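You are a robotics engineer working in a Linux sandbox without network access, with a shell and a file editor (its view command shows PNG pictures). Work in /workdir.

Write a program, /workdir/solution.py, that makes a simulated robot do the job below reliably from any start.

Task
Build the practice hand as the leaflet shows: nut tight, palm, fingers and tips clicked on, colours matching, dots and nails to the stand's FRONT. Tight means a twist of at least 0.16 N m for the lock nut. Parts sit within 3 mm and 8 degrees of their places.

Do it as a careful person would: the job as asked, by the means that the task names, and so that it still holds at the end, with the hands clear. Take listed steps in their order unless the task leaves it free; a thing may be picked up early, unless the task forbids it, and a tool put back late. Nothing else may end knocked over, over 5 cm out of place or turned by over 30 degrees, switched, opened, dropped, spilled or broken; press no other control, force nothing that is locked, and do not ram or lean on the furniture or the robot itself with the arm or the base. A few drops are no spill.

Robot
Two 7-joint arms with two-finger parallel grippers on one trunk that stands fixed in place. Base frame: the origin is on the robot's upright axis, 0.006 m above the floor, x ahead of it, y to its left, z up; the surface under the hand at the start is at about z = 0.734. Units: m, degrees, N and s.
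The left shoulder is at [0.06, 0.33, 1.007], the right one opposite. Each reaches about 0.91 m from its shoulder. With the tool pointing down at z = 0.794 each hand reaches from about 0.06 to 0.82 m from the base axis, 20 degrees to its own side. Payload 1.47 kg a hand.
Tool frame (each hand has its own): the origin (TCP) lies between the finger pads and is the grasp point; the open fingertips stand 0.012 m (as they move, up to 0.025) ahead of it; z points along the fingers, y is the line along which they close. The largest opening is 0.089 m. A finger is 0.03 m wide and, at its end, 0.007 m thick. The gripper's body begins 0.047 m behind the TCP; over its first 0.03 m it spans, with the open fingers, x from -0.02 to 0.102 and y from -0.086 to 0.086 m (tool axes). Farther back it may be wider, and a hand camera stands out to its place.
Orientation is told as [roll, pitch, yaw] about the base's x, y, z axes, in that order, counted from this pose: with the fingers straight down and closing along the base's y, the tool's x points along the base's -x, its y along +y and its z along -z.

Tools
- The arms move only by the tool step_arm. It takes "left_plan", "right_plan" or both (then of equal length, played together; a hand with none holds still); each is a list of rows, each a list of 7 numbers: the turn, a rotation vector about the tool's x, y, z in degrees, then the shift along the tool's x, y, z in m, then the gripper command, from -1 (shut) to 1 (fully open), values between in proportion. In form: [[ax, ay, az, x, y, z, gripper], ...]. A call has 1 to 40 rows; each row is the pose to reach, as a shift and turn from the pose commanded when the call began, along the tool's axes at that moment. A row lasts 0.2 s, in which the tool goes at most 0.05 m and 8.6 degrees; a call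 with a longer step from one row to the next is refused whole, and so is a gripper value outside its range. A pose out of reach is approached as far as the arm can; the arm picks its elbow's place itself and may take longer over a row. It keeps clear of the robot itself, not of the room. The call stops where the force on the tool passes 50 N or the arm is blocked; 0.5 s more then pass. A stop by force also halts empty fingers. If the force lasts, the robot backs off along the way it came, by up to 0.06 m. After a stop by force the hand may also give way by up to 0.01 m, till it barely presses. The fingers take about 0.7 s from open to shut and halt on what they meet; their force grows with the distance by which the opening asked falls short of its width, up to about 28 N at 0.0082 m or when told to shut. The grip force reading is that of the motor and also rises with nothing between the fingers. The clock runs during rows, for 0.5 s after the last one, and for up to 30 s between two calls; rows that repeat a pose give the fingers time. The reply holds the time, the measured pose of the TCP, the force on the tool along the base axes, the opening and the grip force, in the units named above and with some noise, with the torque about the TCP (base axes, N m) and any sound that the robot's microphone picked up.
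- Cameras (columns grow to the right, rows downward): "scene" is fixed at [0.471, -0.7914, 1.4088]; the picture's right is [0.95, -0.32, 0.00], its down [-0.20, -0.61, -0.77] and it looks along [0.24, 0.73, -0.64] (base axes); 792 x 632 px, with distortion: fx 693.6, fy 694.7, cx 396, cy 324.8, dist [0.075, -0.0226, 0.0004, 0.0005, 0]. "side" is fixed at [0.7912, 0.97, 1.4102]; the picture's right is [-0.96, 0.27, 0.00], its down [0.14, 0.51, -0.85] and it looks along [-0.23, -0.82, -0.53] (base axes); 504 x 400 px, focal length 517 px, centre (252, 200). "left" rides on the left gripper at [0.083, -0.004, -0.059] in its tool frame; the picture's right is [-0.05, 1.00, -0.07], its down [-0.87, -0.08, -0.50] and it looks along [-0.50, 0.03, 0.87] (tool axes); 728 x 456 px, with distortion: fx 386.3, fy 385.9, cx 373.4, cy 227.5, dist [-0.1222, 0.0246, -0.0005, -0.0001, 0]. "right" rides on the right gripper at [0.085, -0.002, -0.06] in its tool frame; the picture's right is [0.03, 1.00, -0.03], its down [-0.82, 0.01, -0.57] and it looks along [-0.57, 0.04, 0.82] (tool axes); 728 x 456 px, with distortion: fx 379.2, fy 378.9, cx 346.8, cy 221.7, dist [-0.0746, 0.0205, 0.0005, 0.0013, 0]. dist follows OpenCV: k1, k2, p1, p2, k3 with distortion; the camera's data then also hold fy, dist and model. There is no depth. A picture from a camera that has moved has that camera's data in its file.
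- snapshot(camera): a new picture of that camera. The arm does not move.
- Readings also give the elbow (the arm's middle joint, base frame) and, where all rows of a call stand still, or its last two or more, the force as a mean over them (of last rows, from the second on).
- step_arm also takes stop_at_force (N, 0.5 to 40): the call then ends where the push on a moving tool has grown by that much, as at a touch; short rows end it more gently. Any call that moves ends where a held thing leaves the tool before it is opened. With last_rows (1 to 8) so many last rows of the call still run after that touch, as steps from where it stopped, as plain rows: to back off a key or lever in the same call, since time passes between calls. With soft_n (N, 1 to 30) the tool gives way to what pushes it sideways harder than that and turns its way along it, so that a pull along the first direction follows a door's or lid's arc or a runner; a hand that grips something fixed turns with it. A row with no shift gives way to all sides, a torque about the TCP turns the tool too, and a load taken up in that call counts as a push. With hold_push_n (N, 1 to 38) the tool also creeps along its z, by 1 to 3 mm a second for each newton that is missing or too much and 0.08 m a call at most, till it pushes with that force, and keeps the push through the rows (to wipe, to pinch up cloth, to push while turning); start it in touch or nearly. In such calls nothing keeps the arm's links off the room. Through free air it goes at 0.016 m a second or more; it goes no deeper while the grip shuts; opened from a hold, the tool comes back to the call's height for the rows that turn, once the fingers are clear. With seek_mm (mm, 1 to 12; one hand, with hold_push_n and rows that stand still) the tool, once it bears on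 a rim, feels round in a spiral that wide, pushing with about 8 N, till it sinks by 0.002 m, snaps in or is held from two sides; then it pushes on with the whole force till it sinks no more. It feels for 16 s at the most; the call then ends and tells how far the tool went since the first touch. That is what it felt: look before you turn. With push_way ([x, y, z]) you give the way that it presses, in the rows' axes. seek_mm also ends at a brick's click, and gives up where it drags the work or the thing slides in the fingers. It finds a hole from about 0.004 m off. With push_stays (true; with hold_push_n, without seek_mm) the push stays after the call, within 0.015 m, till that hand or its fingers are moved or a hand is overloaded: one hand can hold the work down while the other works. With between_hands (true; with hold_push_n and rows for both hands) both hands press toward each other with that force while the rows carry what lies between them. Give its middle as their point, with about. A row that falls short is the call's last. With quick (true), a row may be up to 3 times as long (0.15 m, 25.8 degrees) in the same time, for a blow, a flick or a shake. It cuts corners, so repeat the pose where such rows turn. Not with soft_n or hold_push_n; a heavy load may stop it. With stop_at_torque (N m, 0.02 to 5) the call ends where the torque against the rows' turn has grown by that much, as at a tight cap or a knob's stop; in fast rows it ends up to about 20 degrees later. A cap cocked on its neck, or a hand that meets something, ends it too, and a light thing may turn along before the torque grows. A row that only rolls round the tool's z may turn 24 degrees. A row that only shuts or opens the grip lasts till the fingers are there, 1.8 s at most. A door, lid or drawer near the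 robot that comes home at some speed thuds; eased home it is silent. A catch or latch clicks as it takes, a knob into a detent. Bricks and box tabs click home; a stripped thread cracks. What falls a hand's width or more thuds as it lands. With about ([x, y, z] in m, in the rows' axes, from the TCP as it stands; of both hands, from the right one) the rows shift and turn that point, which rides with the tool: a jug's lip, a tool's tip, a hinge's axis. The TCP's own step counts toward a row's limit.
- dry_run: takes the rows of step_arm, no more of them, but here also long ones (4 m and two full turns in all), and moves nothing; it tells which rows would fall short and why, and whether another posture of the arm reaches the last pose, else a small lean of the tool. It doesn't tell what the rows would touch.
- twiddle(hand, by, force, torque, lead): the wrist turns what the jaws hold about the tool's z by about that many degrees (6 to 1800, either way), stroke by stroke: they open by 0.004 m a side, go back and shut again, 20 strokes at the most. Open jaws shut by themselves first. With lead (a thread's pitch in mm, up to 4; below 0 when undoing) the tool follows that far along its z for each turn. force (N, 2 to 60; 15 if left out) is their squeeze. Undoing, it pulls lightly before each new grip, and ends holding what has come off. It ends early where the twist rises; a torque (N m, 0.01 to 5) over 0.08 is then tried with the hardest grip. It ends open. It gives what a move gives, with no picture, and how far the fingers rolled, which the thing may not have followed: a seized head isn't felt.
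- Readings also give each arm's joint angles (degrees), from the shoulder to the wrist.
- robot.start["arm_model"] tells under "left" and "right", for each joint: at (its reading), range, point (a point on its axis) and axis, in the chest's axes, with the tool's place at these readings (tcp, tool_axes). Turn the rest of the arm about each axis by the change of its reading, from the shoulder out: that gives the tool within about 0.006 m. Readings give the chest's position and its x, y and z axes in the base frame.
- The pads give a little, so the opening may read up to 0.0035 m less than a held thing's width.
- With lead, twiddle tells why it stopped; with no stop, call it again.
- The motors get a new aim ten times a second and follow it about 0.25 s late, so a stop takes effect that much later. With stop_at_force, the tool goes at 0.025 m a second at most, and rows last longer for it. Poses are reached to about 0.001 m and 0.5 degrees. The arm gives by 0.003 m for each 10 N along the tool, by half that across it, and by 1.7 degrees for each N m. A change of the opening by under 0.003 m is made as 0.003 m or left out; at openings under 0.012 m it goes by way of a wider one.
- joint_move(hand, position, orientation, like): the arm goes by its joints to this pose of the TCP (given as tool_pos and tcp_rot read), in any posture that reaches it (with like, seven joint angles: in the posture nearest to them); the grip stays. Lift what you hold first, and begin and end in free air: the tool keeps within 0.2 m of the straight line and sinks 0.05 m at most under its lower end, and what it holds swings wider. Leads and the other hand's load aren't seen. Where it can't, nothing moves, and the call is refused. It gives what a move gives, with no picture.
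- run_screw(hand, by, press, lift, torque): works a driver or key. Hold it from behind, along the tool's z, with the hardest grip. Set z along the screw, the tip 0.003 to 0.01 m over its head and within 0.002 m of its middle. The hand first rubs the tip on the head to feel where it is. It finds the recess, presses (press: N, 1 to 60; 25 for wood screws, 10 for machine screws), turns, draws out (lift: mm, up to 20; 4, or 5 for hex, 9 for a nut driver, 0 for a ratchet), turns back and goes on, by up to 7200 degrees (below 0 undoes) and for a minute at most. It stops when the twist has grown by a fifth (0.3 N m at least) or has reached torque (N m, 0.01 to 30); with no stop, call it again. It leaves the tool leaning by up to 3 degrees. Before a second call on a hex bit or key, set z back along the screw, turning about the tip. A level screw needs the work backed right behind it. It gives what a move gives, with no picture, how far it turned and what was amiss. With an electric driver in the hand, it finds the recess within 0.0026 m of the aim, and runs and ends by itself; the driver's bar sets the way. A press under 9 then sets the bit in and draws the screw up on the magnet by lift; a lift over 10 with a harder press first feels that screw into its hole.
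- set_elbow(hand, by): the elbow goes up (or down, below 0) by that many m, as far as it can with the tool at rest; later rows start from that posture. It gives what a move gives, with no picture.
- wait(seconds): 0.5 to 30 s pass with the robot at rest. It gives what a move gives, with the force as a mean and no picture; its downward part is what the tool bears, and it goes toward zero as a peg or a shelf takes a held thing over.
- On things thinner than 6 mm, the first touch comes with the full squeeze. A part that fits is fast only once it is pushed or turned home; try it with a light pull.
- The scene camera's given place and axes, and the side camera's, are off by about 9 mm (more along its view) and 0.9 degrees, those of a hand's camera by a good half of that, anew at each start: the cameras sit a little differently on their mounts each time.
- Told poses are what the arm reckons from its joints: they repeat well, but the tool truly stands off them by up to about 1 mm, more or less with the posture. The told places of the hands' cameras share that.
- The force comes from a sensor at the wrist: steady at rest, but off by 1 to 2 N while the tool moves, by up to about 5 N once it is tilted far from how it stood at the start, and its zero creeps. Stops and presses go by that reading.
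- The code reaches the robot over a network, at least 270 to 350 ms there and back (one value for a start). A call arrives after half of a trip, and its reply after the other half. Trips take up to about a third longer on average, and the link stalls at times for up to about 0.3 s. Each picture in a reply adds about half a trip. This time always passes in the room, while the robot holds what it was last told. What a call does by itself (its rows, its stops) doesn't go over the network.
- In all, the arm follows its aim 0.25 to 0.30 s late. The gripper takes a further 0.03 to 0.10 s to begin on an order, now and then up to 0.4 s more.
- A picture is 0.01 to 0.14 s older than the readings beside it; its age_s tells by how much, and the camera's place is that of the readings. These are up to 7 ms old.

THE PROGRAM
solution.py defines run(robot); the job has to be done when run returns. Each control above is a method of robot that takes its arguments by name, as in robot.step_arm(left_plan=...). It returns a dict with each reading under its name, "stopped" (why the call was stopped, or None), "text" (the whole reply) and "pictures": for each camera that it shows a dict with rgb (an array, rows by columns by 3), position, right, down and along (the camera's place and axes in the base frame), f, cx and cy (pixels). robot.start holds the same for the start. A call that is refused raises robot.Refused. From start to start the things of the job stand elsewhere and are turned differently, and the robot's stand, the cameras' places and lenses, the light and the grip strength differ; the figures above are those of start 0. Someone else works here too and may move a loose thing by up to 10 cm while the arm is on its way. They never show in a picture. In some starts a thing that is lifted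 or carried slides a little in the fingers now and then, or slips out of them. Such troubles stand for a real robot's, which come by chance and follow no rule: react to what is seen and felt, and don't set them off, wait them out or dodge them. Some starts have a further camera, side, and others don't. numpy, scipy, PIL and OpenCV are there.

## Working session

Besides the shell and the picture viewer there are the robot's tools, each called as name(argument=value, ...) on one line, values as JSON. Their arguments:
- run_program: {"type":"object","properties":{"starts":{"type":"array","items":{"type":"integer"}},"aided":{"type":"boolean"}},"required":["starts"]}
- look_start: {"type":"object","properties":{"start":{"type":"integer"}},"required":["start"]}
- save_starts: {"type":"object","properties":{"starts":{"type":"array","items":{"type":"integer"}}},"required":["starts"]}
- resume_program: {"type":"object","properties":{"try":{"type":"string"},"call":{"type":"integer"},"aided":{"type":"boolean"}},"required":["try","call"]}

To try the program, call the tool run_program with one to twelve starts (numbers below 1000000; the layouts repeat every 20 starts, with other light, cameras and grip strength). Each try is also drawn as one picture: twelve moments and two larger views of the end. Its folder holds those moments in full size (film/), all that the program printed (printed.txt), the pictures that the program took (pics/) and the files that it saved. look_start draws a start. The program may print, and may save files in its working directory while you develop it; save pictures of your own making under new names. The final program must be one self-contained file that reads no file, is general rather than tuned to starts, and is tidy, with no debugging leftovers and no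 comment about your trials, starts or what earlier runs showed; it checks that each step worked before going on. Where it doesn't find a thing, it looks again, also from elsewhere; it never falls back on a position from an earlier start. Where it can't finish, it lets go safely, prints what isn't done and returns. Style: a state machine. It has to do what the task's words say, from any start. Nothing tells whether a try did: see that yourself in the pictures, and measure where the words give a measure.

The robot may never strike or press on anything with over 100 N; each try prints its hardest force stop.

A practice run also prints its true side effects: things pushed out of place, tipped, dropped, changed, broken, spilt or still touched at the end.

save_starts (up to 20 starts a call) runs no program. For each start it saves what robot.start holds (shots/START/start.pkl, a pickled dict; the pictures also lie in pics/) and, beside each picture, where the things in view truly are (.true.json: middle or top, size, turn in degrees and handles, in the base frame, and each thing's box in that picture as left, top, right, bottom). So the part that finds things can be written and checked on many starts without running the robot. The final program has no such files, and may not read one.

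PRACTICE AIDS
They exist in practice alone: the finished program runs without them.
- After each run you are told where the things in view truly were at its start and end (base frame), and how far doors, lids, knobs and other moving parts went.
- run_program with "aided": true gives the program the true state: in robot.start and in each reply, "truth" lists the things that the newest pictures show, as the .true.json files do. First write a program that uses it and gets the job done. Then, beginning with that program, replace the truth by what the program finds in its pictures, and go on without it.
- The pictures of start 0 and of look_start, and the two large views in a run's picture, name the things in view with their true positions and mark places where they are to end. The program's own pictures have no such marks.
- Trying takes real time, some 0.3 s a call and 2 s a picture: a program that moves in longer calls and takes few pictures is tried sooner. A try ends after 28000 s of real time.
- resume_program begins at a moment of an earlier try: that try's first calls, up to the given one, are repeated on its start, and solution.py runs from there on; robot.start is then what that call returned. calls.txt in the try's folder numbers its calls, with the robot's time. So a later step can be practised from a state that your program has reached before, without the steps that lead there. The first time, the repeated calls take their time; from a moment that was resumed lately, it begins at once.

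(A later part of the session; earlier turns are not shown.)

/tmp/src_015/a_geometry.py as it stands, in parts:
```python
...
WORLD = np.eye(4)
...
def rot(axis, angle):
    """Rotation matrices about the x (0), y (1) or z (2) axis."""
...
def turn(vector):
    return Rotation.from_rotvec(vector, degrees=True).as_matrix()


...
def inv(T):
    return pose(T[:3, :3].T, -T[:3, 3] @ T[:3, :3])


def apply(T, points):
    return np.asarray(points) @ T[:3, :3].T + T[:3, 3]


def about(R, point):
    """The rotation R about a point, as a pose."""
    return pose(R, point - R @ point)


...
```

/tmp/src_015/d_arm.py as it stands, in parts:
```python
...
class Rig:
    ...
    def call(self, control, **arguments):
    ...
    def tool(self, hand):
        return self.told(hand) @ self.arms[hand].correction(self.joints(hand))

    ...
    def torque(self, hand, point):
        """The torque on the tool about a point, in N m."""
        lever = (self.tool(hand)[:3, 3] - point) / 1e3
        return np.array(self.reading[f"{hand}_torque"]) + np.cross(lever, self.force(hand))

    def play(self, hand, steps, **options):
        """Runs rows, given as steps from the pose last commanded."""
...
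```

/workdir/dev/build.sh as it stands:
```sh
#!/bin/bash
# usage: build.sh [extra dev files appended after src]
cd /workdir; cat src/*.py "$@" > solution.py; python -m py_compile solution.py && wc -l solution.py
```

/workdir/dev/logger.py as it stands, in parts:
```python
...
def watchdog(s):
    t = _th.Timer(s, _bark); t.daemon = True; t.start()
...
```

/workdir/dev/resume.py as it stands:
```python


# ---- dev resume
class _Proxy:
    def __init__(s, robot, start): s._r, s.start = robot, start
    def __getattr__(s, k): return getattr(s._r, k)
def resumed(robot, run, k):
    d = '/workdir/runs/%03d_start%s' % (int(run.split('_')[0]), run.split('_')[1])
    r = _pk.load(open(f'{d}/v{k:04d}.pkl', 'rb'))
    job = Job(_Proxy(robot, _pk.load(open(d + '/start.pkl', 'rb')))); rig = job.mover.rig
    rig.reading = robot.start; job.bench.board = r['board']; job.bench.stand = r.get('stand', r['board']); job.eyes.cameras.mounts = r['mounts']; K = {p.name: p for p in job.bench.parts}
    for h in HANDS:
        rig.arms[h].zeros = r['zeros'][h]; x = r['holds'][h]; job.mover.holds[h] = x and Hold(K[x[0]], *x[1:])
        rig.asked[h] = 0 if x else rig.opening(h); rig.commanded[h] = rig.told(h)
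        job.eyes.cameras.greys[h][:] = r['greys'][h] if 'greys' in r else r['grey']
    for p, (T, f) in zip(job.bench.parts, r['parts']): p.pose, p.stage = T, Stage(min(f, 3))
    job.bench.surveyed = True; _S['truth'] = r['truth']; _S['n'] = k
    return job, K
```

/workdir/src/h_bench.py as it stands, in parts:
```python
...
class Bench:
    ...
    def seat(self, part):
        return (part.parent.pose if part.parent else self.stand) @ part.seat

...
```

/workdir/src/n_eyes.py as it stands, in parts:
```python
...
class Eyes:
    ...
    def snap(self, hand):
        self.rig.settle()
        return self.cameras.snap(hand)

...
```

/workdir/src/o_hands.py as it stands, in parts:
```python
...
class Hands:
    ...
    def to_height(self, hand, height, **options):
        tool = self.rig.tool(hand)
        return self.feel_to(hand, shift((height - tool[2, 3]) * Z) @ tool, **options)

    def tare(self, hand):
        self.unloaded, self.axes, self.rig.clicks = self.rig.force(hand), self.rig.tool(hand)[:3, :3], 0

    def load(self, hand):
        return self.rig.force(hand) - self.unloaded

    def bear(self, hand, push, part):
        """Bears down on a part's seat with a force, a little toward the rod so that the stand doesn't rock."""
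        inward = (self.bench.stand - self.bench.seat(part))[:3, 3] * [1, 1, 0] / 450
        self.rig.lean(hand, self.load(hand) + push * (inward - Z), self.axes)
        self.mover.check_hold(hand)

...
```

```bash
cd /workdir; cat src/c_parts.py src/d_arm.py
```

```text
# ---------------------------------------------------------------- the kit

BOARD_X, BOARD_Y, BOARD_THICK = (-390, 390), (-130, 150), 8
ROD_TOP, THREAD_TOP, FOOT_TOP, FOOT_RADIUS = 108, 88, 18.5, 61.5
NUT_WIDTH, PITCH = 41.6, 2.0


def peg(x, z, height, a, b, colour="white"):
    return Solid(colour, box((x - a, x + a), (-b, b), (z, z + height - 2)),
                 box((x - a + 0.8, x + a - 0.8), (0.8 - b, b - 0.8), (z + height,)))


def dot(colour, x, y, z, radius):
    return Mark(colour, ring(radius, radius, 0, 12)[:, [0, 2, 1]] + [x, y, z], -Y, 0.3)


def socket(a, b):
    return Mark("hole", box((-a, a), (-b, b), (0,)), -Z, 0.45)


def drum(colour, radius, height):
    return Solid(colour, ring(radius, radius, 0, 32), ring(radius, radius, height, 32))


def bore(top):
    return [Mark("hole", ring(6.2, 6.2, top, 16), Z, 0.55), Mark("hole", ring(6.2, 6.2, 0, 16), -Z, 0.55)]


def shaft(low, high, enough, step=10):
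    return Handle(box((0,), (0,), np.arange(low, high + 1)), enough, np.r_[0:360:step], np.r_[-130:131:step // 2])


def finger_shape(colour, a, length):
    b = 0.93 * a
    body = Solid("skin", ring(a, b, 0), ring(a, b, 0.55 * length), ring(0.92 * a, 0.92 * b, length))
    return Shape([body, peg(0, length, 9, 3.5, 2.25)], [dot(colour, 0, -b - 0.4, 8.2, 3.7), socket(4.35, 2.9)],
                 rests=[(0, 0)] + [(90, roll) for roll in range(0, 360, 90)], handles=[shaft(11, length - 1, 19)])


def tip_shape(colour, a):
    b = 0.92 * a
    body = [ring(s * a, s * b, z) for s, z in ((1, 0), (1, 12), (0.89, 20.2), (0.61, 25), (0.24, 26.9))]
    nail = [ring(0.75 * a * np.sin(t), 1.6 * np.sin(t), 13.5 * np.cos(t), 10) + [0, -0.92 * b, 20]
            for t in np.radians([8, 35, 62, 90, 118, 145, 172])]
    return Shape([Solid("skin", *body), Solid(colour, *nail)], [socket(3.85, 2.6)],
                 rests=[(0, 0), (87, 0)] + [(94, roll) for roll in (70, 135, 180, 225, 290)], handles=[shaft(2, 22, 19)])


@dataclass(frozen=True)
class Digit:
    name: str
    colour: str
    x: float
    z: float
    half_width: float
    length: float


DIGITS = (Digit("thumb", "red", 61, 44, 10.5, 30), Digit("index", "pink", 34.5, 90, 9.0, 46),
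          Digit("middle", "purple", 11.5, 90, 9.25, 55), Digit("ring", "teal", -11.5, 90, 8.85, 49),
          Digit("little", "yellow", -34.5, 90, 8.0, 34))


def palm_shape():
    wrist, *hand = [ring(a, b, z, 28, 3) for a, b, z in (
        (23.9, 17.8, 0), (28.4, 17.5, 19), (41, 16.6, 45), (46.8, 13.8, 77), (45.8, 10.9, 90))]
    ball = [ring(a, b, z, 20, 2, x) for a, b, z, x in (
        (11.9, 14.6, 18.1, 33.3), (21.8, 13.4, 35.4, 49.7), (23.2, 12.2, 44, 50.9))]
    return Shape([Solid("skin", *hand), Solid("skin", wrist, hand[0]), Solid("skin", *ball)]
                 + [peg(d.x, d.z, 12, 4.05, 2.55) for d in DIGITS],
                 [dot(d.colour, min(d.x, 57), -14.3, d.z - 8, 4.3) for d in DIGITS] + [socket(5.3, 3.2)],
                 rests=[(0, 0), (93, 0), (93, 180)],
                 handles=[Handle(box((-8, 0, 8), (0,), range(34, 71, 4)), 18, np.r_[0, 180], np.r_[-90:91:10]),
                          Handle(box((0,), range(-9, 10, 3), (9, 13, 17)), 14, np.r_[60:121:10, 240:301:10], np.r_[-140:141:5], 17)])


PALM = palm_shape()
COLLAR = Shape([drum("brass", 28.1, 14)], bore(6) + [Mark("brass", ring(r, r, 14, 32), Z, 0.3) for r in (24.2, 28)],
               rests=[(0, 0), (180, 0)], handles=[shaft(1, 13, 10, 20)], keyed=False)
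SLEEVE = Shape([drum("skin", 23.5, 52)], bore(52) + [Mark("skin", ring(23.5, 23.5, 52, 32), Z, 0.3)],
               rests=[(0, 0), (90, 0)], handles=[shaft(10, 51, 22, 20)], keyed=False)
NUT = Shape([drum("black", NUT_WIDTH / 2, 12)], bore(12), handles=[shaft(1, 11, 8, 20)], keyed=False)
STAND = Shape([Solid("black", *[ring(r, r, z, 48) for r, z in ((FOOT_RADIUS, 0), (FOOT_RADIUS, 15), (58, FOOT_TOP))]),
               Solid("steel", ring(5.8, 5.8, 18, 16), ring(5.8, 5.8, THREAD_TOP, 16)),
               peg(0, THREAD_TOP, ROD_TOP - THREAD_TOP, 4.75, 2.65, "steel")])
PINS = Shape([Solid("steel", box((-2.5, 2.5), (-2.5, 2.5), (0, 7)) + [side * x, y, 0])
              for side, y in ((1, -60), (-1, 40)) for x in range(110, 331, 55)])
BOARD = Shape(STAND.solids, [Mark("grey", box(BOARD_X, BOARD_Y, (0,)), Z)])


class Stage(IntEnum):
    LOOSE = auto()
    MOUNTED = auto()
    CHECKED = auto()


@dataclass(eq=False)
class Part:
    """A part of the kit: where it is, and its seat on its parent (on the stand, if it has none).

    It meets its peg or rod at travel above the seat, and slides on freely to less than proud above it.
    """
    name: str
    shape: Shape
    seat: np.ndarray
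    travel: float
    proud: float
    parent: "Part" = None
    pose: np.ndarray = None
    last_seen: np.ndarray = None
    stage: Stage = Stage.LOOSE
    fast: bool = False
    moves: int = 0
    fastenings: int = 0
    setbacks: int = 0

    @property
    def centre(self):
        return apply(self.pose, self.shape.middle)

    @property
    def is_finger(self):
        return self.parent is not None and self.parent.shape is PALM

    @property
    def is_tip(self):
        return self.parent is not None and self.parent.is_finger

    def lose(self):
        self.last_seen, self.pose, self.stage = self.centre, None, Stage.LOOSE


def make_kit():
    """The parts in the leaflet's order."""
    on_rod = [Part(name, shape, shift(z * Z), ROD_TOP - z, proud) for name, shape, z, proud in (
        ("collar", COLLAR, 20, 5), ("sleeve", SLEEVE, 26, 4), ("nut", NUT, 78, 16), ("palm", PALM, 92.2, 9))]
    fingers = [Part(f"{d.name} finger", finger_shape(d.colour, d.half_width, d.length), shift([d.x, 0, d.z]), 12, 7.5, on_rod[-1])
               for d in DIGITS]
    tips = [Part(f"{d.name} tip", tip_shape(d.colour, 0.92 * d.half_width), shift(d.length * Z), 9, 5.5, finger)
            for d, finger in zip(DIGITS, fingers)]
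    return on_rod + fingers + tips


# ---------------------------------------------------------------- the robot

FULL_OPEN = 88.8
# How an outstretched arm gives for each N: in mm outward, sideways and up, and in degrees of sag.
GIVE, SAG = np.array([[0.4, 0, 0.2], [0, 0.75, 0], [0.2, 0, 0.88]]), 0.08
TOOL_DOWN = np.diag([-1.0, 1.0, -1.0])


def fingertip(opening):
    """How far the fingertips stand ahead of the TCP; they swing on 55 mm links."""
    return np.sqrt(55 ** 2 - (opening / 2 - 9) ** 2) - 30


@lru_cache(maxsize=None)
def gripper_boxes(narrow, wide):
    """Boxes (low and high corner, tool axes) that hold the gripper between two openings; pads first."""
    far, near, y0, y1 = fingertip(max(narrow, min(wide, 18))), fingertip(wide), narrow / 2, wide / 2
    jaw = [((-16, y0, near - 39), (16, y1 + 6.6, far)),
           ((-9, y0 + 6, near - 41), (9, y1 + 13, far - 10)),
           ((-16, y0 + 4, -47), (16, y1 + 18, far - 39)),
           ((-8, y0 + 4, near - 70), (8, y1 + 31, far - 47)),
           ((-8, 20, -85), (8, 51 + 0.78 * y1, far - 58 - 0.35 * y0))]
    mirrored = [((a[0], -b[1], a[2]), (b[0], -a[1], b[2])) for a, b in jaw]
    body = [((-24, -51, -82), (38, 51, -46)), ((-38, -53, -175), (38, 53, -82)),
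            ((-55, -19, -120), (-30, 19, -80)), ((30, -7, -125), (66, 7, -93)),
            ((66, -20, -105), (112, 20, -54))]
    return np.array([b for pair in zip(jaw, mirrored) for b in pair] + body, float)


@lru_cache(maxsize=None)
def gripper_shape(opening, with_camera=True):
    boxes = gripper_boxes(opening, opening)
    return Shape([Solid(None, box(*b.T)) for b in (boxes if with_camera else boxes[:-2])])


def open_pads_shape():
    """The outline of the open jaws, exact enough to tell where a hand camera sits."""
    end, y, t = fingertip(FULL_OPEN), FULL_OPEN / 2, np.radians([0, 30, 60, 90])
    x, z = np.r_[12.15 + 3.85 * np.cos(t), 16], np.r_[end - 3.85 * (1 - np.sin(t)), end - 36]
    solids = []
    for side in (1, -1):
        layers = [np.c_[flip * x * (1 - bevel / 16), np.full(5, side * (y + depth)), z - bevel]
                  for depth, bevel in ((0.1, 1.15), (2.4, 0), (6.85, 0)) for flip in (1, -1)]
        solids += [Solid("black", *layers),
                   Solid("black", box((-9.3, 9.3), (side * (y + 6), side * (y + 12.9)), (end - 41, end - 10.3))),
                   Solid(None, box((-18, 18), (side * (y - 1), side * (y + 25)), (end - 70, end - 33)))]
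    return Shape(solids)


class Trouble(Exception):
    """A step did not go as planned."""


class Refusal(Trouble):
    """The robot refused a call, and nothing moved."""


class Kinematics:
    """Forward and inverse kinematics of one arm."""

    UPPER, FORE, HAND = np.array([[52.5, 0, 293], [-77.5, 0, 342.5], [-76, 0, 246.9]])
    FLANGE = np.diag([-1.0, -1.0, 1.0])
    STRETCH = 645.0

    def __init__(self, model, chest):
        self.shoulder = (np.array(chest) + model["point"][0]) * 1e3
        self.low, self.high = np.array(model["range"]).T
        self.sense = np.where(np.arange(7) % 2, 1, np.sign(model["axis"][0][2]))
        self.zeros = np.zeros(7)

    def forward(self, joints):
        """The tool's pose, and the places of the elbow, the forearm's bend, the wrist and the hand's back."""
        q = np.moveaxis((joints + self.zeros) * self.sense, -1, 0)
        upper = rot(2, q[0]) @ rot(1, q[1]) @ rot(2, q[2])
        fore = upper @ rot(1, q[3])
        hand = fore @ rot(2, q[4]) @ rot(1, q[5])
        elbow = self.shoulder + upper @ self.UPPER
        wrist = elbow + fore @ self.FORE
        links = [elbow, elbow + fore @ [-77.5, 0, 110], wrist, wrist + hand @ [-76, 0, 0], wrist + hand @ [-76, 0, 60]]
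        return pose(hand @ rot(2, q[6]) @ self.FLANGE, wrist + hand @ self.HAND), np.stack(links, -2)

    def told(self, joints):
        """The tool's pose as the robot reckons it, not knowing its joints' zero errors."""
        return self.forward(joints - self.zeros)[0]

    def correction(self, joints):
        return inv(self.told(joints)) @ self.forward(joints)[0]

    def stretch(self, T):
        """The least distance from the shoulder at which the wrist can be for a pose."""
        x, y, z = (self.shoulder - T[:3, 3]) @ T[:3, :3]
        return np.hypot(np.hypot(x, y) + self.HAND[0], z + self.HAND[2])

    def postures(self, T):
        """Joint angles that reach a pose, one set for each of many angles of the last joint."""
        if self.stretch(T) > self.STRETCH:
            return np.zeros((0, 7))
        q7 = np.repeat(np.arange(-171.0, 172, 2), 2)
        hand = T[:3, :3] @ self.FLANGE @ rot(2, -q7)
        wrist = T[:3, 3] - hand @ self.HAND - self.shoulder
        span, way = norm(wrist), unit(wrist)
        a, b = norm(self.UPPER), norm(self.FORE)
        with np.errstate(invalid="ignore"):
            q4 = np.degrees(np.arccos((span ** 2 - a * a - b * b) / (2 * a * b))) + angle_between(self.UPPER, self.FORE)
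            local = self.UPPER + rot(1, q4) @ self.FORE
            lean = heading((local[:, 2], local[:, 0]))
            wx, wz = (way * hand[:, :, 0]).sum(1), (way * hand[:, :, 2]).sum(1)
            swing = np.degrees(np.arccos(np.cos(np.radians(q4 - lean)) / np.hypot(wx, wz)))
            q6 = wrap(heading((wz, -wx)) + swing * np.resize([1, -1], len(q7)))
        good = np.isfinite(q6) & (span < self.STRETCH)
        q4, q6, q7, hand, way, lean = (v[good] for v in (q4, q6, q7, hand, way, lean))
        hinge = unit(np.cross(way, (hand @ rot(1, -q6))[:, :, 2]))
        upper = np.stack([np.cross(hinge, way), hinge, way], 2) @ rot(1, -lean)
        fore = upper @ rot(1, q4)
        q5 = heading(((hinge * hand[:, :, 1]).sum(1), -(fore[:, :, 0] * hand[:, :, 1]).sum(1)))
        q1, q3 = heading(upper[:, :2, 2].T), heading((-upper[:, 2, 0], upper[:, 2, 1]))
        q2 = np.degrees(np.arccos(np.clip(upper[:, 2, 2], -1, 1)))
        both = np.r_[np.c_[q1, q2, q3, q4, q5, q6, q7], np.c_[wrap(q1 + 180), -q2, wrap(q3 + 180), q4, q5, q6, q7]]
        both = both * self.sense - self.zeros
        return both[self.allowed(both)]

    def allowed(self, joints):
        return ((joints > self.low + 8) & (joints < self.high - 8)).all(-1)

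    def strain(self, joints):
        """How awkward postures are: near a joint's end, stretched, folded, with the wrist bent back or the elbow low."""
        used = (2 * joints - self.low - self.high) / (self.high - self.low)
        elbow = self.forward(joints)[1][..., 0, 2] - self.shoulder[2]
        excess = np.maximum(joints[..., [3, 3, 5]] * [-1, 1, -1] + [55, -130, -35], 0)
        return (used ** 6).sum(-1) + norm(excess / 20) ** 2 + (300 - elbow) / 300

    def nudged(self, joints, offset):
        """The nearest posture that has the TCP shifted by offset, however the tool then points."""
        goal = self.forward(joints)[0][:3, 3] + offset
        for _ in range(6):
            here, *moved = self.forward(joints + np.r_[np.zeros((1, 7)), np.eye(7)])[0][:, :3, 3]
            slope = moved - here
            joints = joints + slope @ np.linalg.solve(slope.T @ slope + np.eye(3), goal - here)
        return np.clip(joints, self.low + 9, self.high - 9)


class Rig:
    """The robot's controls, its latest readings and what it was last told."""

    def __init__(self, robot):
        self.robot, self.reading, self.swaying, self.clicks = robot, robot.start, False, 0
        self.arms = {h: Kinematics(robot.start["arm_model"][h], robot.start["chest position"]) for h in HANDS}
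        self.asked = {h: self.opening(h) for h in HANDS}
        self.commanded = {h: self.told(h) for h in HANDS}

    def call(self, control, **arguments):
        try:
            reply = getattr(self.robot, control)(**arguments)
        except self.robot.Refused as refusal:
            raise Refusal(f"{control} was refused: {refusal}") from None
        if "left_tool_pos" in reply:
            self.reading, self.swaying = reply, control == "joint_move"
        self.clicks += any(sound in str(reply.get("heard")) for sound in ("snap", "click"))
        return reply

    def settle(self):
        if self.swaying:
            self.call("wait", seconds=0.5)

    def told(self, hand):
        R = Rotation.from_euler("xyz", self.reading[f"{hand}_tcp_rot"], degrees=True).as_matrix()
        return pose(R @ TOOL_DOWN, np.array(self.reading[f"{hand}_tool_pos"]) * 1e3)

    def tool(self, hand):
        return self.told(hand) @ self.arms[hand].correction(self.joints(hand))

    def joints(self, hand):
        return np.array(self.reading[f"{hand}_joint angles"])

    def opening(self, hand):
        return self.reading[f"{hand}_gripper_width"] * 1e3

    def force(self, hand):
        return np.array(self.reading[f"{hand}_ft_force"])

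    def torque(self, hand, point):
        """The torque on the tool about a point, in N m."""
        lever = (self.tool(hand)[:3, 3] - point) / 1e3
        return np.array(self.reading[f"{hand}_torque"]) + np.cross(lever, self.force(hand))

    def play(self, hand, steps, **options):
        """Runs rows, given as steps from the pose last commanded."""
        grip = float(np.clip(2 * self.asked[hand] / FULL_OPEN - 1, -1, 1))
        rows = [[*turn_of(step).tolist(), *(step[:3, 3] / 1e3).tolist(), grip] for step in steps]
        reply = self.call("step_arm", **{f"{hand}_plan": rows}, **options)
        strayed = reply["stopped"] or options.keys() & {"hold_push_n", "soft_n"}
        self.commanded[hand] = self.told(hand) if strayed else self.commanded[hand] @ steps[-1]
        return reply

    def glide(self, hand, *goals, pace=20.0, **options):
        """Moves the tool along straight lines through the goals, by pace mm a row."""
        back = inv(self.commanded[hand] @ self.arms[hand].correction(self.joints(hand)))
        steps = []
        for A, B in itertools.pairwise([WORLD] + [back @ goal for goal in goals]):
            distance, angle = apart(A, B)
            count = int(max(distance / pace, angle / 8)) + 1
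            steps += [blend(A, B, (i + 1) / count) for i in range(count)]
        while True:
            reply = self.play(hand, steps[:40], **options)
            if reply["stopped"] or len(steps) <= 40:
                return reply
            steps = [inv(steps[39]) @ step for step in steps[40:]]

    def lean(self, hand, force, axes):
        """Adds a force to what the tool exerts, by aiming as much farther as the arm gives, and keeps it to some axes."""
        tool = self.tool(hand)
        outward = frame(Z, tool[:3, 3] - self.arms[hand].shoulder)
        aim = pose(turn(-SAG * force[2] * outward[:, 1]) @ axes, tool[:3, 3] + outward @ GIVE @ outward.T @ force)
        return self.play(hand, [blend(WORLD, inv(tool) @ aim, share) for share in (0.33, 0.67, 1, 1, 1)])

    def jaws(self, hand, opening):
        self.asked[hand] = opening
        return self.play(hand, [WORLD])

    def swing(self, hand, joints):
        T = self.arms[hand].told(joints)
        angles = Rotation.from_matrix(T[:3, :3] @ TOOL_DOWN).as_euler("xyz", degrees=True)
        reply = self.call("joint_move", hand=hand, position=(T[:3, 3] / 1e3).tolist(),
                          orientation=angles.tolist(), like=joints.tolist())
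        self.commanded[hand] = self.told(hand) if reply["stopped"] else T
        return reply
```

```bash
cd /workdir; cat src/l_grasp.py src/m_planner.py src/f_fit.py
```

```text
# ---------------------------------------------------------------- grasps

SIDEWAYS, DEPTHS = np.arange(-32, 33.0), np.arange(-20, 37.0)
MARGIN, PAD_CORNER = 1.8, 3.85
PICK_SPARE, RELEASE_SPARE, LIFT = 12, 6, 40
FIRM, LIGHT = 0.55, 0.25


class Approach:
    """One way in which the jaws can come at a handle; how deep and how far sideways they go is still open."""

    def __init__(self, shape, handle, R):
        middle = handle.points.mean(0)
        span = (shape.below(handle.top) - middle) @ R[:, 1]
        self.handle, self.width = handle, np.ptp(span)
        self.base = pose(R, middle + R @ [0, midway(span), -fingertip(min(self.width, FULL_OPEN))])
        self.askew = 0.6 * abs(shape.keyed * R[0, 1] * R[1, 1]) + 0.7 * abs(R[2, 1]) * norm(R[:2, 1])

    @cached_property
    def cover(self):
        """How well the pads cover the handle, for each of the SIDEWAYS and DEPTHS."""
        x, _, z = ((self.handle.points - self.handle.points.mean(0)) @ self.base[:3, :3]).T
        covered = within(SIDEWAYS[:, None] - x, -13, 13, 2) @ within(DEPTHS - z[:, None], 3, 34, 2)
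        return np.float16(np.minimum(covered / self.handle.enough, 1) - 0.002 * np.hypot(SIDEWAYS[:, None], DEPTHS - 12))


@lru_cache(maxsize=1)
def square_approaches(shape):
    """The approaches in which the jaws close across a shape's axis."""
    return [Approach(shape, handle, rot(2, roll) @ rot(1, tilt) @ TOOL_DOWN)
            for handle in shape.handles for roll in handle.rolls for tilt in handle.tilts]


def level_approaches(shape, up):
    """The approaches in which the jaws close level on a resting shape, even if they then turn it."""
    ways = (Approach(shape, handle, frame(up, X + 0.1 * Y) @ rot(2, roll) @ rot(1, tilt) @ TOOL_DOWN)
            for handle in shape.handles for roll in range(0, 360, 10) for tilt in range(-60, 61, 10))
    return [approach for approach in ways if approach.width < FULL_OPEN - 8]


@dataclass
class Grasp:
    """The tool's pose in a part's axes, the points and width between the jaws, and how far back they are clear."""
    pose: np.ndarray
    body: np.ndarray
    width: float
    back: float
    merit: float


class Site:
    """A part in one pose, with what stands around it. The part comes or goes from rise above."""

    def __init__(self, bench, part, T, spare, rise=LIFT, things=None):
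        self.bench, self.pose, self.spare, self.rise, self.shape = bench, T, spare, rise, part.shape
        floor = grid(*[np.arange(-54, 55, 3)] * 2).reshape(-1, 3) + apply(T, part.shape.middle)
        floor[:, 2] = bench.ground(floor)
        self.level = floor[:, 2].min()
        things = bench.things([part]) if things is None else things
        around = apply(inv(T), np.vstack([apply(P, s.cloud) for s, P in things] + [floor[floor[:, 2] > self.level]]))
        self.around, self.approaches, self.known = around[norm(around) < 230], square_approaches(part.shape), {}

    def ground_depths(self, approach, boxes):
        T = self.pose @ approach.base
        pads, rest = np.split(apply(T, box_corners(boxes)).reshape(-1, 3), [16])
        rest = rest[apply(inv(self.bench.board), rest + 8 * T[:3, 2])[:, 1] > TABLE_EDGE]
        rounding = PAD_CORNER * (abs(T[2, 0]) + abs(T[2, 2]) - np.hypot(T[2, 0], T[2, 2]))
        gap = min(pads[:, 2].min() + rounding - self.level, (rest[:, 2] - self.bench.ground(rest)).min(initial=1e3) - 2)
        return (gap - MARGIN + SIDEWAYS * T[2, 0]) / max(-T[2, 2], 0.01)

    def depths(self, approach):
        """How deep the jaws can come in freely, for each of the SIDEWAYS."""
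        if approach not in self.known:
            boxes = gripper_boxes(round(approach.width), round(approach.width + self.spare))
            limit = self.ground_depths(approach, boxes)
            if limit.max() > DEPTHS[0]:
                own, around = (apply(inv(approach.base), points) for points in (self.shape.cloud, self.around))
                own[:, 1] = np.maximum(abs(own[:, 1]) - MARGIN - 0.3, 0)
                x, y, z = np.r_[own, around].T.copy()
                for low, high in boxes + [[-MARGIN], [MARGIN]]:
                    near = (y > low[1]) & (y < high[1]) & (x > low[0] - 32) & (x < high[0] + 32) & (z < high[2] + 40)
                    off = x[near, None] - SIDEWAYS
                    first = np.where((off > low[0]) & (off < high[0]), z[near, None], 1e3).min(0, initial=1e3)
                    limit = np.minimum(limit, first - high[2])
            self.known[approach] = limit
        return self.known[approach]

    def poses(self, grasp):
        """The tool's poses before the part, at it, and with the part raised."""
        T = self.pose @ grasp.pose
        return [T @ shift(-grasp.back * Z), T, shift(self.rise * Z) @ T]


def best_grasp(approach, sites, least):
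    """The best grasp of an approach that is free at all the sites and covers enough, or None."""
    limit, shape = np.inf, sites[0].shape
    for site in sites:
        limit = np.minimum(limit, site.depths(approach))
        free = (DEPTHS <= limit[:, None]) & (approach.cover > least)
        if not free.any():
            return None
    slack = np.clip(ndimage.minimum_filter1d(limit, 5)[:, None] - DEPTHS, -2, 3)
    merit = np.where(free, approach.cover + 0.02 * slack, -1)
    i, j = np.unravel_index(merit.argmax(), merit.shape)
    G = approach.base @ shift([SIDEWAYS[i], 0, DEPTHS[j]])
    inside = fingertip(approach.width) - apply(inv(G), shape.corners)[:, 2].min()
    slant = abs((sites[0].pose @ G)[2, 1])
    return Grasp(G, shape.below(approach.handle.top), approach.width, inside + 18, merit[i, j] - approach.askew - 0.4 * slant)


# ---------------------------------------------------------------- planning how a part gets to its seat

@dataclass
class Move:
    """One hand takes a part, starting from a posture, and brings it to a goal."""
    hand: str
    grasp: Grasp
    posture: np.ndarray
    goal: Site
    cost: float


@dataclass
class Plan:
    """The next move, which ends on the seat, on the board, or where the other hand takes the part over."""
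    move: Move
    seats: bool = False
    takeover: Move = None
    meeting: np.ndarray = None


def cheapest(moves):
    return min(moves, key=lambda move: move.cost, default=None)


def free_spots(bench, part, ys, most):
    """Places on the board, well apart, where a part is clear of other things and near both arms."""
    spots = apply(bench.board, grid(range(-330, 331, 10), ys).reshape(-1, 3))
    taken = np.vstack([apply(T, shape.sketch) for shape, T in bench.things([part])])
    room = cdist(spots[:, :2], taken[:, :2]).min(1)
    merit = np.minimum(room, 60) - 0.06 * norm(spots[:, :2] - [400, 60]) + 4 * part.setbacks * DICE.random(len(spots))
    merit[room < 14 + 0.8 * part.shape.radius] = -np.inf
    for _ in range(most):
        if np.isfinite(merit.max()):
            yield spots[merit.argmax()]
            merit[norm(spots - spots[merit.argmax()]) < 70] = -np.inf


def ups(shape, rests):
    """The directions in a shape that may point up as it lies in some of its rests."""
    rolls = (0, 180) if shape is PALM else range(0, 360, 5)
    return [(rot(0, tilt) @ rot(2, roll))[2] for tilt, _ in rests for roll in rolls]


def lying_sites(bench, part, up):
    """For a few free spots, the part resting there at several turns, with a direction of it up."""
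    shape, R = part.shape, frame(up, X + 0.1 * Y).T
    laid = pose(R, -R @ shape.middle * [1, 1, 0] - (shape.corners @ up).min() * Z)
    for spot in free_spots(bench, part, range(round(shape.radius) - 100, 40, 10), 4):
        yield [Site(bench, part, pose(rot(2, yaw), spot) @ laid, PICK_SPARE) for yaw in range(0, 360, 40)]


def resting_site(mover, hand):
    """Where a hand can lay its part down, however that sits in the jaws."""
    hold = mover.holds[hand]
    shape, gripper = hold.part.shape, apply(inv(hold.pose), gripper_shape(round(hold.width)).corners)
    up = max(ups(shape, shape.rests), key=lambda up: min((gripper @ up).min() - (shape.corners @ up).min(), 1) + 0.5 * up[2])
    for sites in lying_sites(mover.bench, hold.part, up):
        costs = [mover.posture(hand, shift(s.rise * Z) @ s.pose @ inv(hold.pose), s.pose @ inv(hold.pose))[1] for s in sites]
        if np.isfinite(min(costs)):
            return sites[np.argmin(costs)]
    raise Trouble(f"no place to lay the {hold.part.name} down")


class Planner:
    """Plans for one part where it now lies. After setbacks it also chooses what is not quite the best."""

    def __init__(self, mover, part):
        self.mover, self.bench, self.arms, self.part = mover, mover.bench, mover.rig.arms, part
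        self.gauges, self.sifted = {}, set()
        self.here = Site(self.bench, part, part.pose, PICK_SPARE)
        seat = self.bench.seat(part)
        self.seats = [Site(self.bench, part, seat @ pose(rot(2, yaw)), RELEASE_SPARE, self.bench.summit() + 16 - seat[2, 3])
                      for yaw in ([0] if part.shape.keyed else range(0, 360, 40))]

    def reach(self, hand, poses, opening, near, beside=None):
        """The posture at the first of some poses and its cost, if the arm is free all along them."""
        posture, cost = self.mover.posture(hand, *poses, near=near)
        if posture is None:
            return None, np.inf
        beside = self.mover.homes[OTHER[hand]] if beside is None else beside
        key = hand, round(opening), tuple(beside)
        if key not in self.gauges:
            self.gauges[key] = self.mover.gauge(hand, opening, beside)
        balls = self.mover.links(hand, posture)[1][8:] + poses[1][:3, 3] - poses[0][:3, 3]
        corners = apply(poses[1], box_corners(gripper_boxes(round(opening), round(opening))[2:]))
        if min(*self.bench.room(corners), *self.bench.room(balls) - LINK_RADIUS, *self.gauges[key](posture)) < 2:
            return None, np.inf
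        crouch = max(self.bench.board[2, 3] + 150 - balls[:, 2].min(), 0) / 30
        return posture, cost + crouch + max(max(self.arms[hand].stretch(T) for T in poses) - 590, 0) / 20

    def stretches(self, approach, sites, hands=HANDS):
        """The hands that may reach an approach at all the sites, each with how far it has to stretch."""
        tools = [site.pose @ approach.base for site in sites]
        if any(T[2, 2] > 0.05 or apply(T, EYE)[2] < self.bench.board[2, 3] + 25 for T in tools):
            return []
        return [(hand, stretch) for hand in hands if (stretch := max(map(self.arms[hand].stretch, tools))) < 655]

    def grasps(self, sites, least, hands=HANDS, reached=slice(None), most=1000):
        """The hands and grasps that may suit the sites, the most promising first; most limits how many are tried."""
        first, options = sites[0], []
        if first not in self.sifted:
            self.sifted.add(first)
            first.approaches = [a for a in first.approaches if self.stretches(a, [first]) and best_grasp(a, [first], LIGHT)]
        reachable = [(a, stretches) for a in first.approaches if (stretches := self.stretches(a, sites[reached], hands))]
        for approach, stretches in reachable[::len(reachable) // most + 1]:
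            if grasp := best_grasp(approach, sites, least):
                grasp.merit += 0.025 * min(self.part.setbacks, 5) * DICE.normal()
                options += [(max(stretch - 560, 0) / 40 - 5 * grasp.merit, hand, grasp) for hand, stretch in stretches]
        return [option[1:] for option in sorted(options, key=itemgetter(0))]

    def moves(self, source, goal, grasps):
        """The moves from one site to another that the arms can make with some grasps."""
        for hand, grasp in grasps:
            posture, cost = self.reach(hand, source.poses(grasp), grasp.width + PICK_SPARE, self.mover.homes[hand])
            if posture is not None:
                cost += self.reach(hand, goal.poses(grasp)[::-1], grasp.width, posture)[1]
                if np.isfinite(cost):
                    yield Move(hand, grasp, posture, goal, cost - 5 * grasp.merit)

    def best_move(self, source, goals, least, among=5):
        return cheapest(move for goal in goals
                        for move in itertools.islice(self.moves(source, goal, self.grasps([source, goal], least)), among))

    def by_standing(self):
        """A plan that stands the part on the board so that it can be seated from there.

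        Near the table's edge even a level gripper has room to do that.
        """
        moves, seat = [], self.seats[0]
        for spot in (*free_spots(self.bench, self.part, range(-70, 41, 10), 3), *free_spots(self.bench, self.part, (-108, -100), 5)):
            for yaw in range(-180, 180, 20):
                site = Site(self.bench, self.part, pose(self.bench.board[:3, :3] @ rot(2, yaw), spot), PICK_SPARE)
                move = self.best_move(self.here, [site], LIGHT, 3)
                onward = move and next(self.moves(site, seat, self.grasps([seat, site], FIRM, most=40)), None)
                if onward or move and self.part.pose[2, 2] < 0.9:
                    move.cost += (onward.cost if onward else 4) + (yaw / 180) ** 2
                    moves.append(move)
            if any(move.cost < 3 for move in moves):
                break
        return moves and Plan(cheapest(moves))

    def by_moving_closer(self):
        """A plan that lays the part, as it lies, in a free place near the arms."""
        shape, up = self.part.shape, self.part.pose[2, :3]
        source = copy(self.here)
        source.approaches = self.here.approaches + level_approaches(shape, up)
        for sites in lying_sites(self.bench, self.part, max(ups(shape, shape.rests[:2]), key=up.dot)):
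            move = norm(apply(sites[0].pose, shape.middle) - self.part.centre) > 40 and self.best_move(source, sites, LIGHT)
            if move:
                return Plan(move)
        return None

    def meeting(self, giver, given, taken):
        """The postures in which one hand offers the part and the other waits before it, and their cost."""
        taker, options = OTHER[giver], []
        for x, way, roll in itertools.product((-130, 130), BEARINGS[::3], range(0, 360, 45)):
            R = frame(way, X) @ rot(2, roll)
            T = pose(R, apply(self.bench.board, [x, -50, 150]) - R @ self.part.shape.middle)
            offer, take = T @ given.pose, T @ taken.pose
            stretches = np.array([self.arms[giver].stretch(offer), self.arms[taker].stretch(take)])
            if max(offer[2, 2], take[2, 2]) < 0.1 and stretches.max() < 610:
                options.append((abs(stretches - 450).max(), offer, take))
        for _, offer, take in sorted(options, key=itemgetter(0)):
            first, cost = self.reach(giver, [offer, offer @ shift(-given.back * Z)], given.width, self.mover.homes[giver])
            if first is not None:
                second, more = self.reach(taker, [take @ shift(-taken.back * Z), take], taken.width + 2 * PICK_SPARE,
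                                          self.mover.homes[taker], first)
                if second is not None:
                    yield first, second, cost + more

    def by_handing_over(self):
        """A plan in which one hand picks the part up and the other takes it from there to the seat."""
        plans = []
        for giver, given in self.grasps([self.here], FIRM)[:12]:
            posture, cost = self.reach(giver, self.here.poses(given), given.width + PICK_SPARE, self.mover.homes[giver])
            if posture is None:
                continue
            taker, gripper = OTHER[giver], gripper_shape(round(given.width + RELEASE_SPARE))
            held = shift(1e3 * Z) @ self.here.pose
            aloft = Site(self.bench, self.part, held, 2 * PICK_SPARE,
                         things=[(gripper, held @ given.pose @ shift(step)) for step in (5 * X, -5 * X, -30 * Z)])
            onward = ((seat, taken, self.reach(taker, seat.poses(taken)[::-1], taken.width, self.mover.homes[taker])[1])
                      for seat in self.seats for _, taken in self.grasps([seat, aloft], FIRM, [taker], slice(1)))
            for seat, taken, more in itertools.islice((o for o in onward if np.isfinite(o[2])), 4):
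                for first, second, effort in itertools.islice(self.meeting(giver, given, taken), 4):
                    total = cost + more + effort + abs(first - posture).max() / 150 - 5 * (given.merit + taken.merit)
                    plans.append(Plan(Move(giver, given, posture, aloft, total), False, Move(taker, taken, second, seat, 0), first))
        return min(plans, key=lambda plan: plan.move.cost, default=None)

    def plan(self):
        move = self.best_move(self.here, self.seats, FIRM, 4 + 12 // len(self.seats))
        plan = Plan(move, seats=True) if move else self.by_standing() or self.by_handing_over() or self.by_moving_closer()
        if plan is None:
            raise Trouble(f"no way to grip the {self.part.name}")
        return plan


# ---------------------------------------------------------------- fitting shapes to pictures

CONTRAST = np.array([[0.33, 0.33, 0.33], [1, -1, 0], [0.5, 0.5, -1]], np.float32).T


def outline(shape, T, view, others=()):
    """The visible points of a shape's outlines, in its own axes, and their normals in the picture."""
    eye, found = apply(inv(T), view.pose[:3, 3]), [np.zeros((0, 5))]
    for piece in shape.solids + shape.marks:
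        flat = isinstance(piece, Mark)
        if piece.colour is None or flat and unit(eye - piece.middle) @ piece.normal < piece.steep:
            continue
        pixels = view.project(piece.corners, T)
        first = cv2.convexHull(pixels.astype(np.float32), returnPoints=False)[:, 0]
        second = np.roll(first, -1)
        sides = pixels[second] - pixels[first]
        run = np.r_[0, np.cumsum(norm(sides) + 1e-6)]
        count = int(min(run[-1] / 2.5, 150)) + 1
        at = (np.arange(count) + 0.5) / count * run[-1]
        k = np.searchsorted(run, at) - 1
        t = ((at - run[k]) / (run[k + 1] - run[k]))[:, None]
        points = piece.corners[first[k]] * (1 - t) + piece.corners[second[k]] * t
        hidden = np.zeros(count, bool)
        for solid in shape.solids:
            if solid is not piece and not (flat and solid.distance(piece.middle) < 0.6):
                hidden |= solid.crossed(points, eye, -0.3 if flat else 0.3, behind=solid.colour == piece.colour)
        found.append(np.c_[points, unit(sides[k][:, ::-1] * [1, -1])][~hidden])
    found = np.vstack(found)
    if len(found):
        found = found[view.shows(apply(T, found[:, :3]), others)]
    return found[:, :3], found[:, 3:]


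def edges(view, pixels, normals, reach):
    """How far along each normal the nearest strong edge lies, and how clear it is (0 to 1)."""
    steps = np.arange(-reach - 1.5, reach + 1.6, 0.5)
    line = pixels[:, None] + normals[:, None] * steps[:, None]
    along = (normals[:, ::-1] * [1, -1])[:, None]
    profile = (view.sample(line - along) + view.sample(line) + view.sample(line + along)) @ CONTRAST / 3
    slope, steps = norm(profile[:, 4:] - profile[:, :-4]), steps[3:-3]
    before, here, after = slope[:, :-2], slope[:, 1:-1], slope[:, 2:]
    merit = (here >= before) * (here > after) * here * np.exp(-0.85 * (steps / reach) ** 2)
    best = np.arange(len(merit)), merit.argmax(1)
    a, b, c = before[best], here[best], after[best]
    offset = steps[best[1]] + 0.25 * np.clip((a - c) / np.minimum(a - 2 * b + c, -1e-9), -1, 1)
    return offset, np.clip((b - 0.04) / 0.15, 0, 1) * (merit[best] > 0)


def robust_step(slopes, offsets, trust, reach, spread, moved):
    """The least-squares step that explains the offsets, heeding no outliers and straying little from the start."""
    prior, step = 1 / np.maximum(spread, 1e-3) ** 2, np.zeros(len(moved))
    for scale in np.array([0.6, 0.4, 0.25, 0.25]) * reach:
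        weighted = slopes.T * (trust / (1 + ((offsets - slopes @ step) / scale) ** 2))
        step = np.linalg.solve(weighted @ slopes + np.diag(prior), weighted @ offsets - prior * moved)
    return step


def refine(shape, T, views, spread, others=(), reaches=(6, 4, 3, 2, 2), axes=WORLD, pivot=None):
    """The pose near T that lays a shape's outlines on the pictures' edges.

    spread tells how far T may be off: three angles about the pivot and three lengths, along the given axes.
    """
    moved = np.zeros(6)
    centre = pose(axes[:3, :3], apply(T, shape.middle if pivot is None else pivot))

    def placed(x):
        return centre @ pose(turn(x[:3]), x[3:]) @ inv(centre) @ T

    for reach in reaches:
        now, nearby = placed(moved), [placed(moved + d) for d in 0.01 * np.eye(6)]
        rows = [np.zeros((0, 8))]
        for view in views:
            points, normals = outline(shape, now, view, others)
            if len(points) > 3:
                pixels = view.project(points, now)
                slopes = [((view.project(points, P) - pixels) * normals).sum(1) * 100 for P in nearby]
                rows.append(np.column_stack([*slopes, *edges(view, pixels, normals, reach)]))
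        rows = np.vstack(rows)
        moved += robust_step(rows[:, :6], rows[:, 6], 0.5 * rows[:, 7], reach, spread, moved)
    return placed(moved)


def support(shape, T, views, others=()):
    """The share of a shape's visible outlines that lies on edges of the pictures."""
    hits = [np.zeros(6)]
    for view in views:
        points, normals = outline(shape, T, view, others)
        if len(points):
            offset, clear = edges(view, view.project(points, T), normals, 4)
            slack = 0.7 + 0.4 * view.focal[0] / norm(T[:3, 3] - view.pose[:3, 3])
            hits.append(clear * np.exp(-0.5 * (offset / slack) ** 2))
    return np.concatenate(hits).mean()
```

```bash
cd /workdir; cat > dev/e18.py <<'EOF'


def run(robot):
    watchdog(600); job, K = resumed(robot, '16_16', 328); H = job.hands; rig = H.rig; h = 'left'; p = K['thumb tip']
    _S['aim'] = job.bench.seat(p); z0 = 943.1
    def show(s): print(s, (rig.tool(h)[:3, 3] - [727.6, 80.2, z0]).round(1), H.load(h).round(1), (rig.torque(h, top) - t0).round(2).tolist(), 'CLICK' * rig.clicks)
    def true():
        job.eyes.snap('right'); t = _S['truth']['red nail fingertip']; print('   true', t['centre'], t['yaw'], t['tilt'], _S['truth']['practice thumb'])
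    def wig(a):
        T = rig.tool(h)
        rig.play(h, [inv(T) @ about(turn(a * min(k / 2, 1, (12 - k) / 2) * (rot(2, 45 * k) @ X)), top) @ T for k in range(1, 13)] + [WORLD] * 2); show(f'cone {a}')
    top = apply(job.bench.seat(p), 5 * Z)
    rig.call('wait', seconds=1); H.tare(h); t0 = rig.torque(h, top)
    H.to_height(h, z0 + 5, pace=0.5, force=2)
    for f in (6, 11, 14, 16, 18, 20, 22):
        H.bear(h, f, p); show(f)
        if rig.clicks: break
        if f > 6:
            for _ in range(2):
                wig(3); H.bear(h, f, p); show(f)
            true()
        if rig.clicks: break
    true()
EOF
dev/build.sh dev/logger.py dev/resume.py dev/e18.py; cat runs/019_start16/printed.txt | tail -42
```

```text
2566 solution.py
4 [0.1 0.8 7.1] [-0.4 -0.4  3.4] 
8 [-0.   0.8  6.4] [ 0.6 -1.3  7. ] 
   true [0.729, 0.077, 0.933] -84.0 2 -88.0
ax2 -3 [0.2 0.9 6.3] [ 0.4 -1.5  7.1] 
ax2 -3 [0.4 1.1 6.2] [ 0.8 -2.1  7.4] 
ax2 -3 [1.1 1.1 6.5] [ 1.  -1.9  7.2] 
   true [0.729, 0.077, 0.933] -93.0 2 -88.0
ax2 4 [0.7 1.  6.4] [ 1.1 -2.   6.2] 
10 [0.6 1.1 6.4] [ 1.5 -1.7  9.2] 
12 [0.8 1.  6.3] [ 0.6 -1.2 12.5] 
14 [1.  1.  6.3] [ 0.9 -2.4 13.4] 
15 [1.  0.8 4.9] [ 0.9 -2.3 13.7] 
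   true [0.729, 0.076, 0.931] -89.0 2 -88.0
relax [1.3 0.9 4.9] [ 0.7 -1.4  1.4] 
up [1.1 0.8 4.9] [ 0.  -0.5 -1.9] 
up [1.2 0.9 5. ] [-2.7  0.3 -3.6] 
up [2.6 1.7 9.5] [-0.4  0.1  0. ] 
up [1.9 1.2 9.7] [-0.3 -0.1 -0.1] 
6 [1.  1.9 7.4] [ 0.7 -1.6  5.4] 
10 [1.  1.5 6.6] [ 1.  -2.1  8.6] 
14 [0.7 1.3 6.2] [ 0.8 -2.  12.8] 
ax1 3 [2.5 1.2 6. ] [ 2.6 -3.3 11.3] 
ax1 -6 [-0.6  1.1  5.2] [ 2.7 -3.5 10.8] 
ax1 3 [1.1 1.3 5.1] [ 2.9 -3.1 11.6] 
bear [1.2 1.2 5.1] [ 0.9 -2.  13.2] 
ax0 3 [ 1.1 -0.8  5. ] [ 0.7 -2.  12.8] 
ax0 -6 [1.4 2.5 4.4] [ 0.  -2.2 12.5] 
ax0 3 [1.3 0.9 4.3] [ 1.  -2.2 11.9] 
bear [1.3 0.7 4.3] [ 0.9 -2.6 13.8] 
ax2 3 [1.1 0.6 4.1] [ 0.  -1.5 14. ] 
ax2 -6 [1.5 0.7 4. ] [ 0.8 -2.5 13.8] 
ax2 3 [1.4 0.7 3.9] [-0.9 -1.2 13.2] 
bear [1.2 0.9 3.8] [ 1.2 -2.9 13.9] 
   true [0.729, 0.077, 0.93] -87.0 2 -87.0
```

resume_program(try="016_start16", call=329, aided=true)

```text
start 16: the program ran to its end; ended at 630 s after 28 calls; force stops 0; side effects: hand thumb is still touched; hand thumb tip is still touched; picture: runs/020_start16/film.png
truly, at the start (base frame, m): wrist collar middle [0.58, 0.204, 0.747], turned 162.0 degrees; wrist sleeve middle [0.586, -0.057, 0.762], turned -124.0 degrees; lock nut middle [0.648, 0.402, 0.75], turned 12.0 degrees; practice palm middle [0.804, -0.033, 0.795], turned -80.0 degrees; practice thumb middle [0.582, 0.342, 0.746], turned 66.0 degrees; practice index finger middle [0.761, 0.469, 0.771], turned -1.0 degrees; practice middle finger middle [0.77, 0.25, 0.776], turned 178.0 degrees; practice ring finger middle [0.762, 0.428, 0.773], turned 41.0 degrees; practice little finger middle [0.768, 0.305, 0.765], turned 118.0 degrees; red nail fingertip middle [0.74, -0.179, 0.753], turned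 9.0 degrees; pink nail fingertip middle [0.578, -0.124, 0.744], turned 34.0 degrees; purple nail fingertip middle [0.613, 0.068, 0.752], turned -156.0 degrees; teal nail fingertip middle [0.846, -0.066, 0.751], turned -176.0 degrees; yellow nail fingertip middle [0.749, -0.222, 0.75], turned -146.0 degrees; guest towel middle [0.704, -0.444, 0.756], its own corners [[0.658, -0.397, 0.738], [0.72, -0.457, 0.742], [0.787, -0.54, 0.741], [0.751, -0.335, 0.741]], 35% lying open; practice hand stand middle [0.734, 0.138, 0.798], turned -88.0 degrees
truly, at the end (base frame, m): wrist collar middle [0.574, 0.205, 0.747], turned 163.0 degrees; wrist sleeve middle [0.58, -0.057, 0.762], turned -125.0 degrees; lock nut middle [0.645, 0.403, 0.75], turned 11.0 degrees; practice palm middle [0.728, 0.124, 0.887], turned -87.0 degrees; practice thumb middle [0.73, 0.077, 0.899], turned -87.0 degrees; practice index finger middle [0.759, 0.468, 0.771], turned -2.0 degrees; practice middle finger middle [0.765, 0.248, 0.776], turned 178.0 degrees; practice ring finger middle [0.76, 0.426, 0.773], turned 40.0 degrees; practice little finger middle [0.763, 0.303, 0.765], turned 117.0 degrees; red nail fingertip middle [0.729, 0.077, 0.927], turned -82.0 degrees; pink nail fingertip middle [0.578, -0.124, 0.744], turned 34.0 degrees; purple nail fingertip middle [0.605, 0.069, 0.752], turned -157.0 degrees; teal nail fingertip middle [0.835, -0.069, 0.751], turned -177.0 degrees; yellow nail fingertip middle [0.737, -0.223, 0.75], turned -147.0 degrees; practice hand stand middle [0.727, 0.138, 0.798], turned -89.0 degrees; practice hand board middle [0.737, 0.138, 0.743], turned -89.0 degrees
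6 [0.1 0.8 6.8] [ 0.4 -0.8  4.4] [-0.01, -0.03, 0.02] 
11 [0.1 0.8 6.3] [ 1.3 -1.2 10. ] [0.03, -0.01, 0.01] 
cone 3 [0.5 0.5 6.1] [ 2.6 -1.9  9.5] [-0.01, -0.03, -0.02] 
11 [0.7 0.5 6.1] [ 0.2 -2.2 10.2] [0.01, -0.04, 0.01] 
cone 3 [0.9 0.7 5.2] [ 0.5 -2.4  9.1] [0.01, -0.04, 0.03] 
11 [0.8 0.5 5.2] [ 0.4 -1.3 11. ] [0.01, -0.05, 0.01] 
   true [0.729, 0.076, 0.931] -84.0 2 {'name': 'practice thumb', 'centre': [0.73, 0.076, 0.899], 'size': [0.021, 0.02, 0.039], 'yaw': -88.0, 'tilt': 0, 'foot_top_z': [0.88, 0.919]}
14 [0.7 0.6 5.1] [ 0.4 -2.2 13.1] [0.04, -0.06, 0.03] 
cone 3 [0.3 1.  3.7] [ 0.8 -2.3 12.2] [0.02, -0.05, 0.03] 
14 [0.3 1.  3.7] [ 0.  -1.8 14.4] [0.03, -0.03, 0.01] 
cone 3 [0.7 1.3 2.7] [ 1.9 -2.2 11.8] [0.05, -0.03, 0.0] 
14 [0.6 1.3 2.6] [ 0.1 -1.7 14.6] [0.02, -0.02, -0.01] 
   true [0.729, 0.077, 0.929] -83.0 3 {'name': 'practice thumb', 'centre': [0.73, 0.076, 0.899], 'size': [0.021, 0.02, 0.039], 'yaw': -88.0, 'tilt': 0, 'foot_top_z': [0.88, 0.919]}
16 [0.5 1.3 2.6] [-0.2 -1.7 15.6] [0.03, 0.01, -0.03] 
cone 3 [0.7 1.6 0.7] [ 2.1 -2.7 14. ] [-0.0, 0.12, -0.18] 
16 [0.8 1.4 0.6] [ 0.4 -1.3 15.5] [-0.01, 0.1, -0.2] 
cone 3 [ 0.6  1.2 -1.1] [ 0.9 -1.6 13.2] [-0.05, 0.12, -0.16] 
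16 [ 0.6  1.2 -1.2] [ 1.2 -2.4 15.6] [0.05, 0.1, -0.21] 
   true [0.729, 0.077, 0.928] -83.0 3 {'name': 'practice thumb', 'centre': [0.73, 0.077, 0.899], 'size': [0.021, 0.02, 0.039], 'yaw': -88.0, 'tilt': 0, 'foot_top_z': [0.88, 0.919]}
18 [ 0.7  1.5 -1.3] [ 0.1 -2.4 17.8] [0.07, 0.07, -0.19] 
cone 3 [ 0.9  1.5 -3.3] [ 1.5 -2.4 15.5] [0.06, 0.08, -0.17] CLICK
18 [ 0.7  1.5 -3.5] [-0.1 -2.2 17.9] [0.05, 0.07, -0.12] CLICK
cone 3 [ 1.2  1.3 -5.3] [ 0.8 -2.6 15.3] [0.0, 0.22, -0.1] CLICK
18 [ 1.   1.3 -5.4] [ 1.5 -3.4 17.7] [0.05, 0.23, -0.18] CLICK
   true [0.729, 0.077, 0.927] -83.0 1 {'name': 'practice thumb', 'centre': [0.73, 0.077, 0.899], 'size': [0.021, 0.02, 0.039], 'yaw': -87.0, 'tilt': 0, 'foot_top_z': [0.88, 0.919]}
   true [0.729, 0.077, 0.927] -82.0 1 {'name': 'practice thumb', 'centre': [0.73, 0.077, 0.899], 'size': [0.021, 0.02, 0.039], 'yaw': -87.0, 'tilt': 0, 'foot_top_z': [0.88, 0.919]}
```

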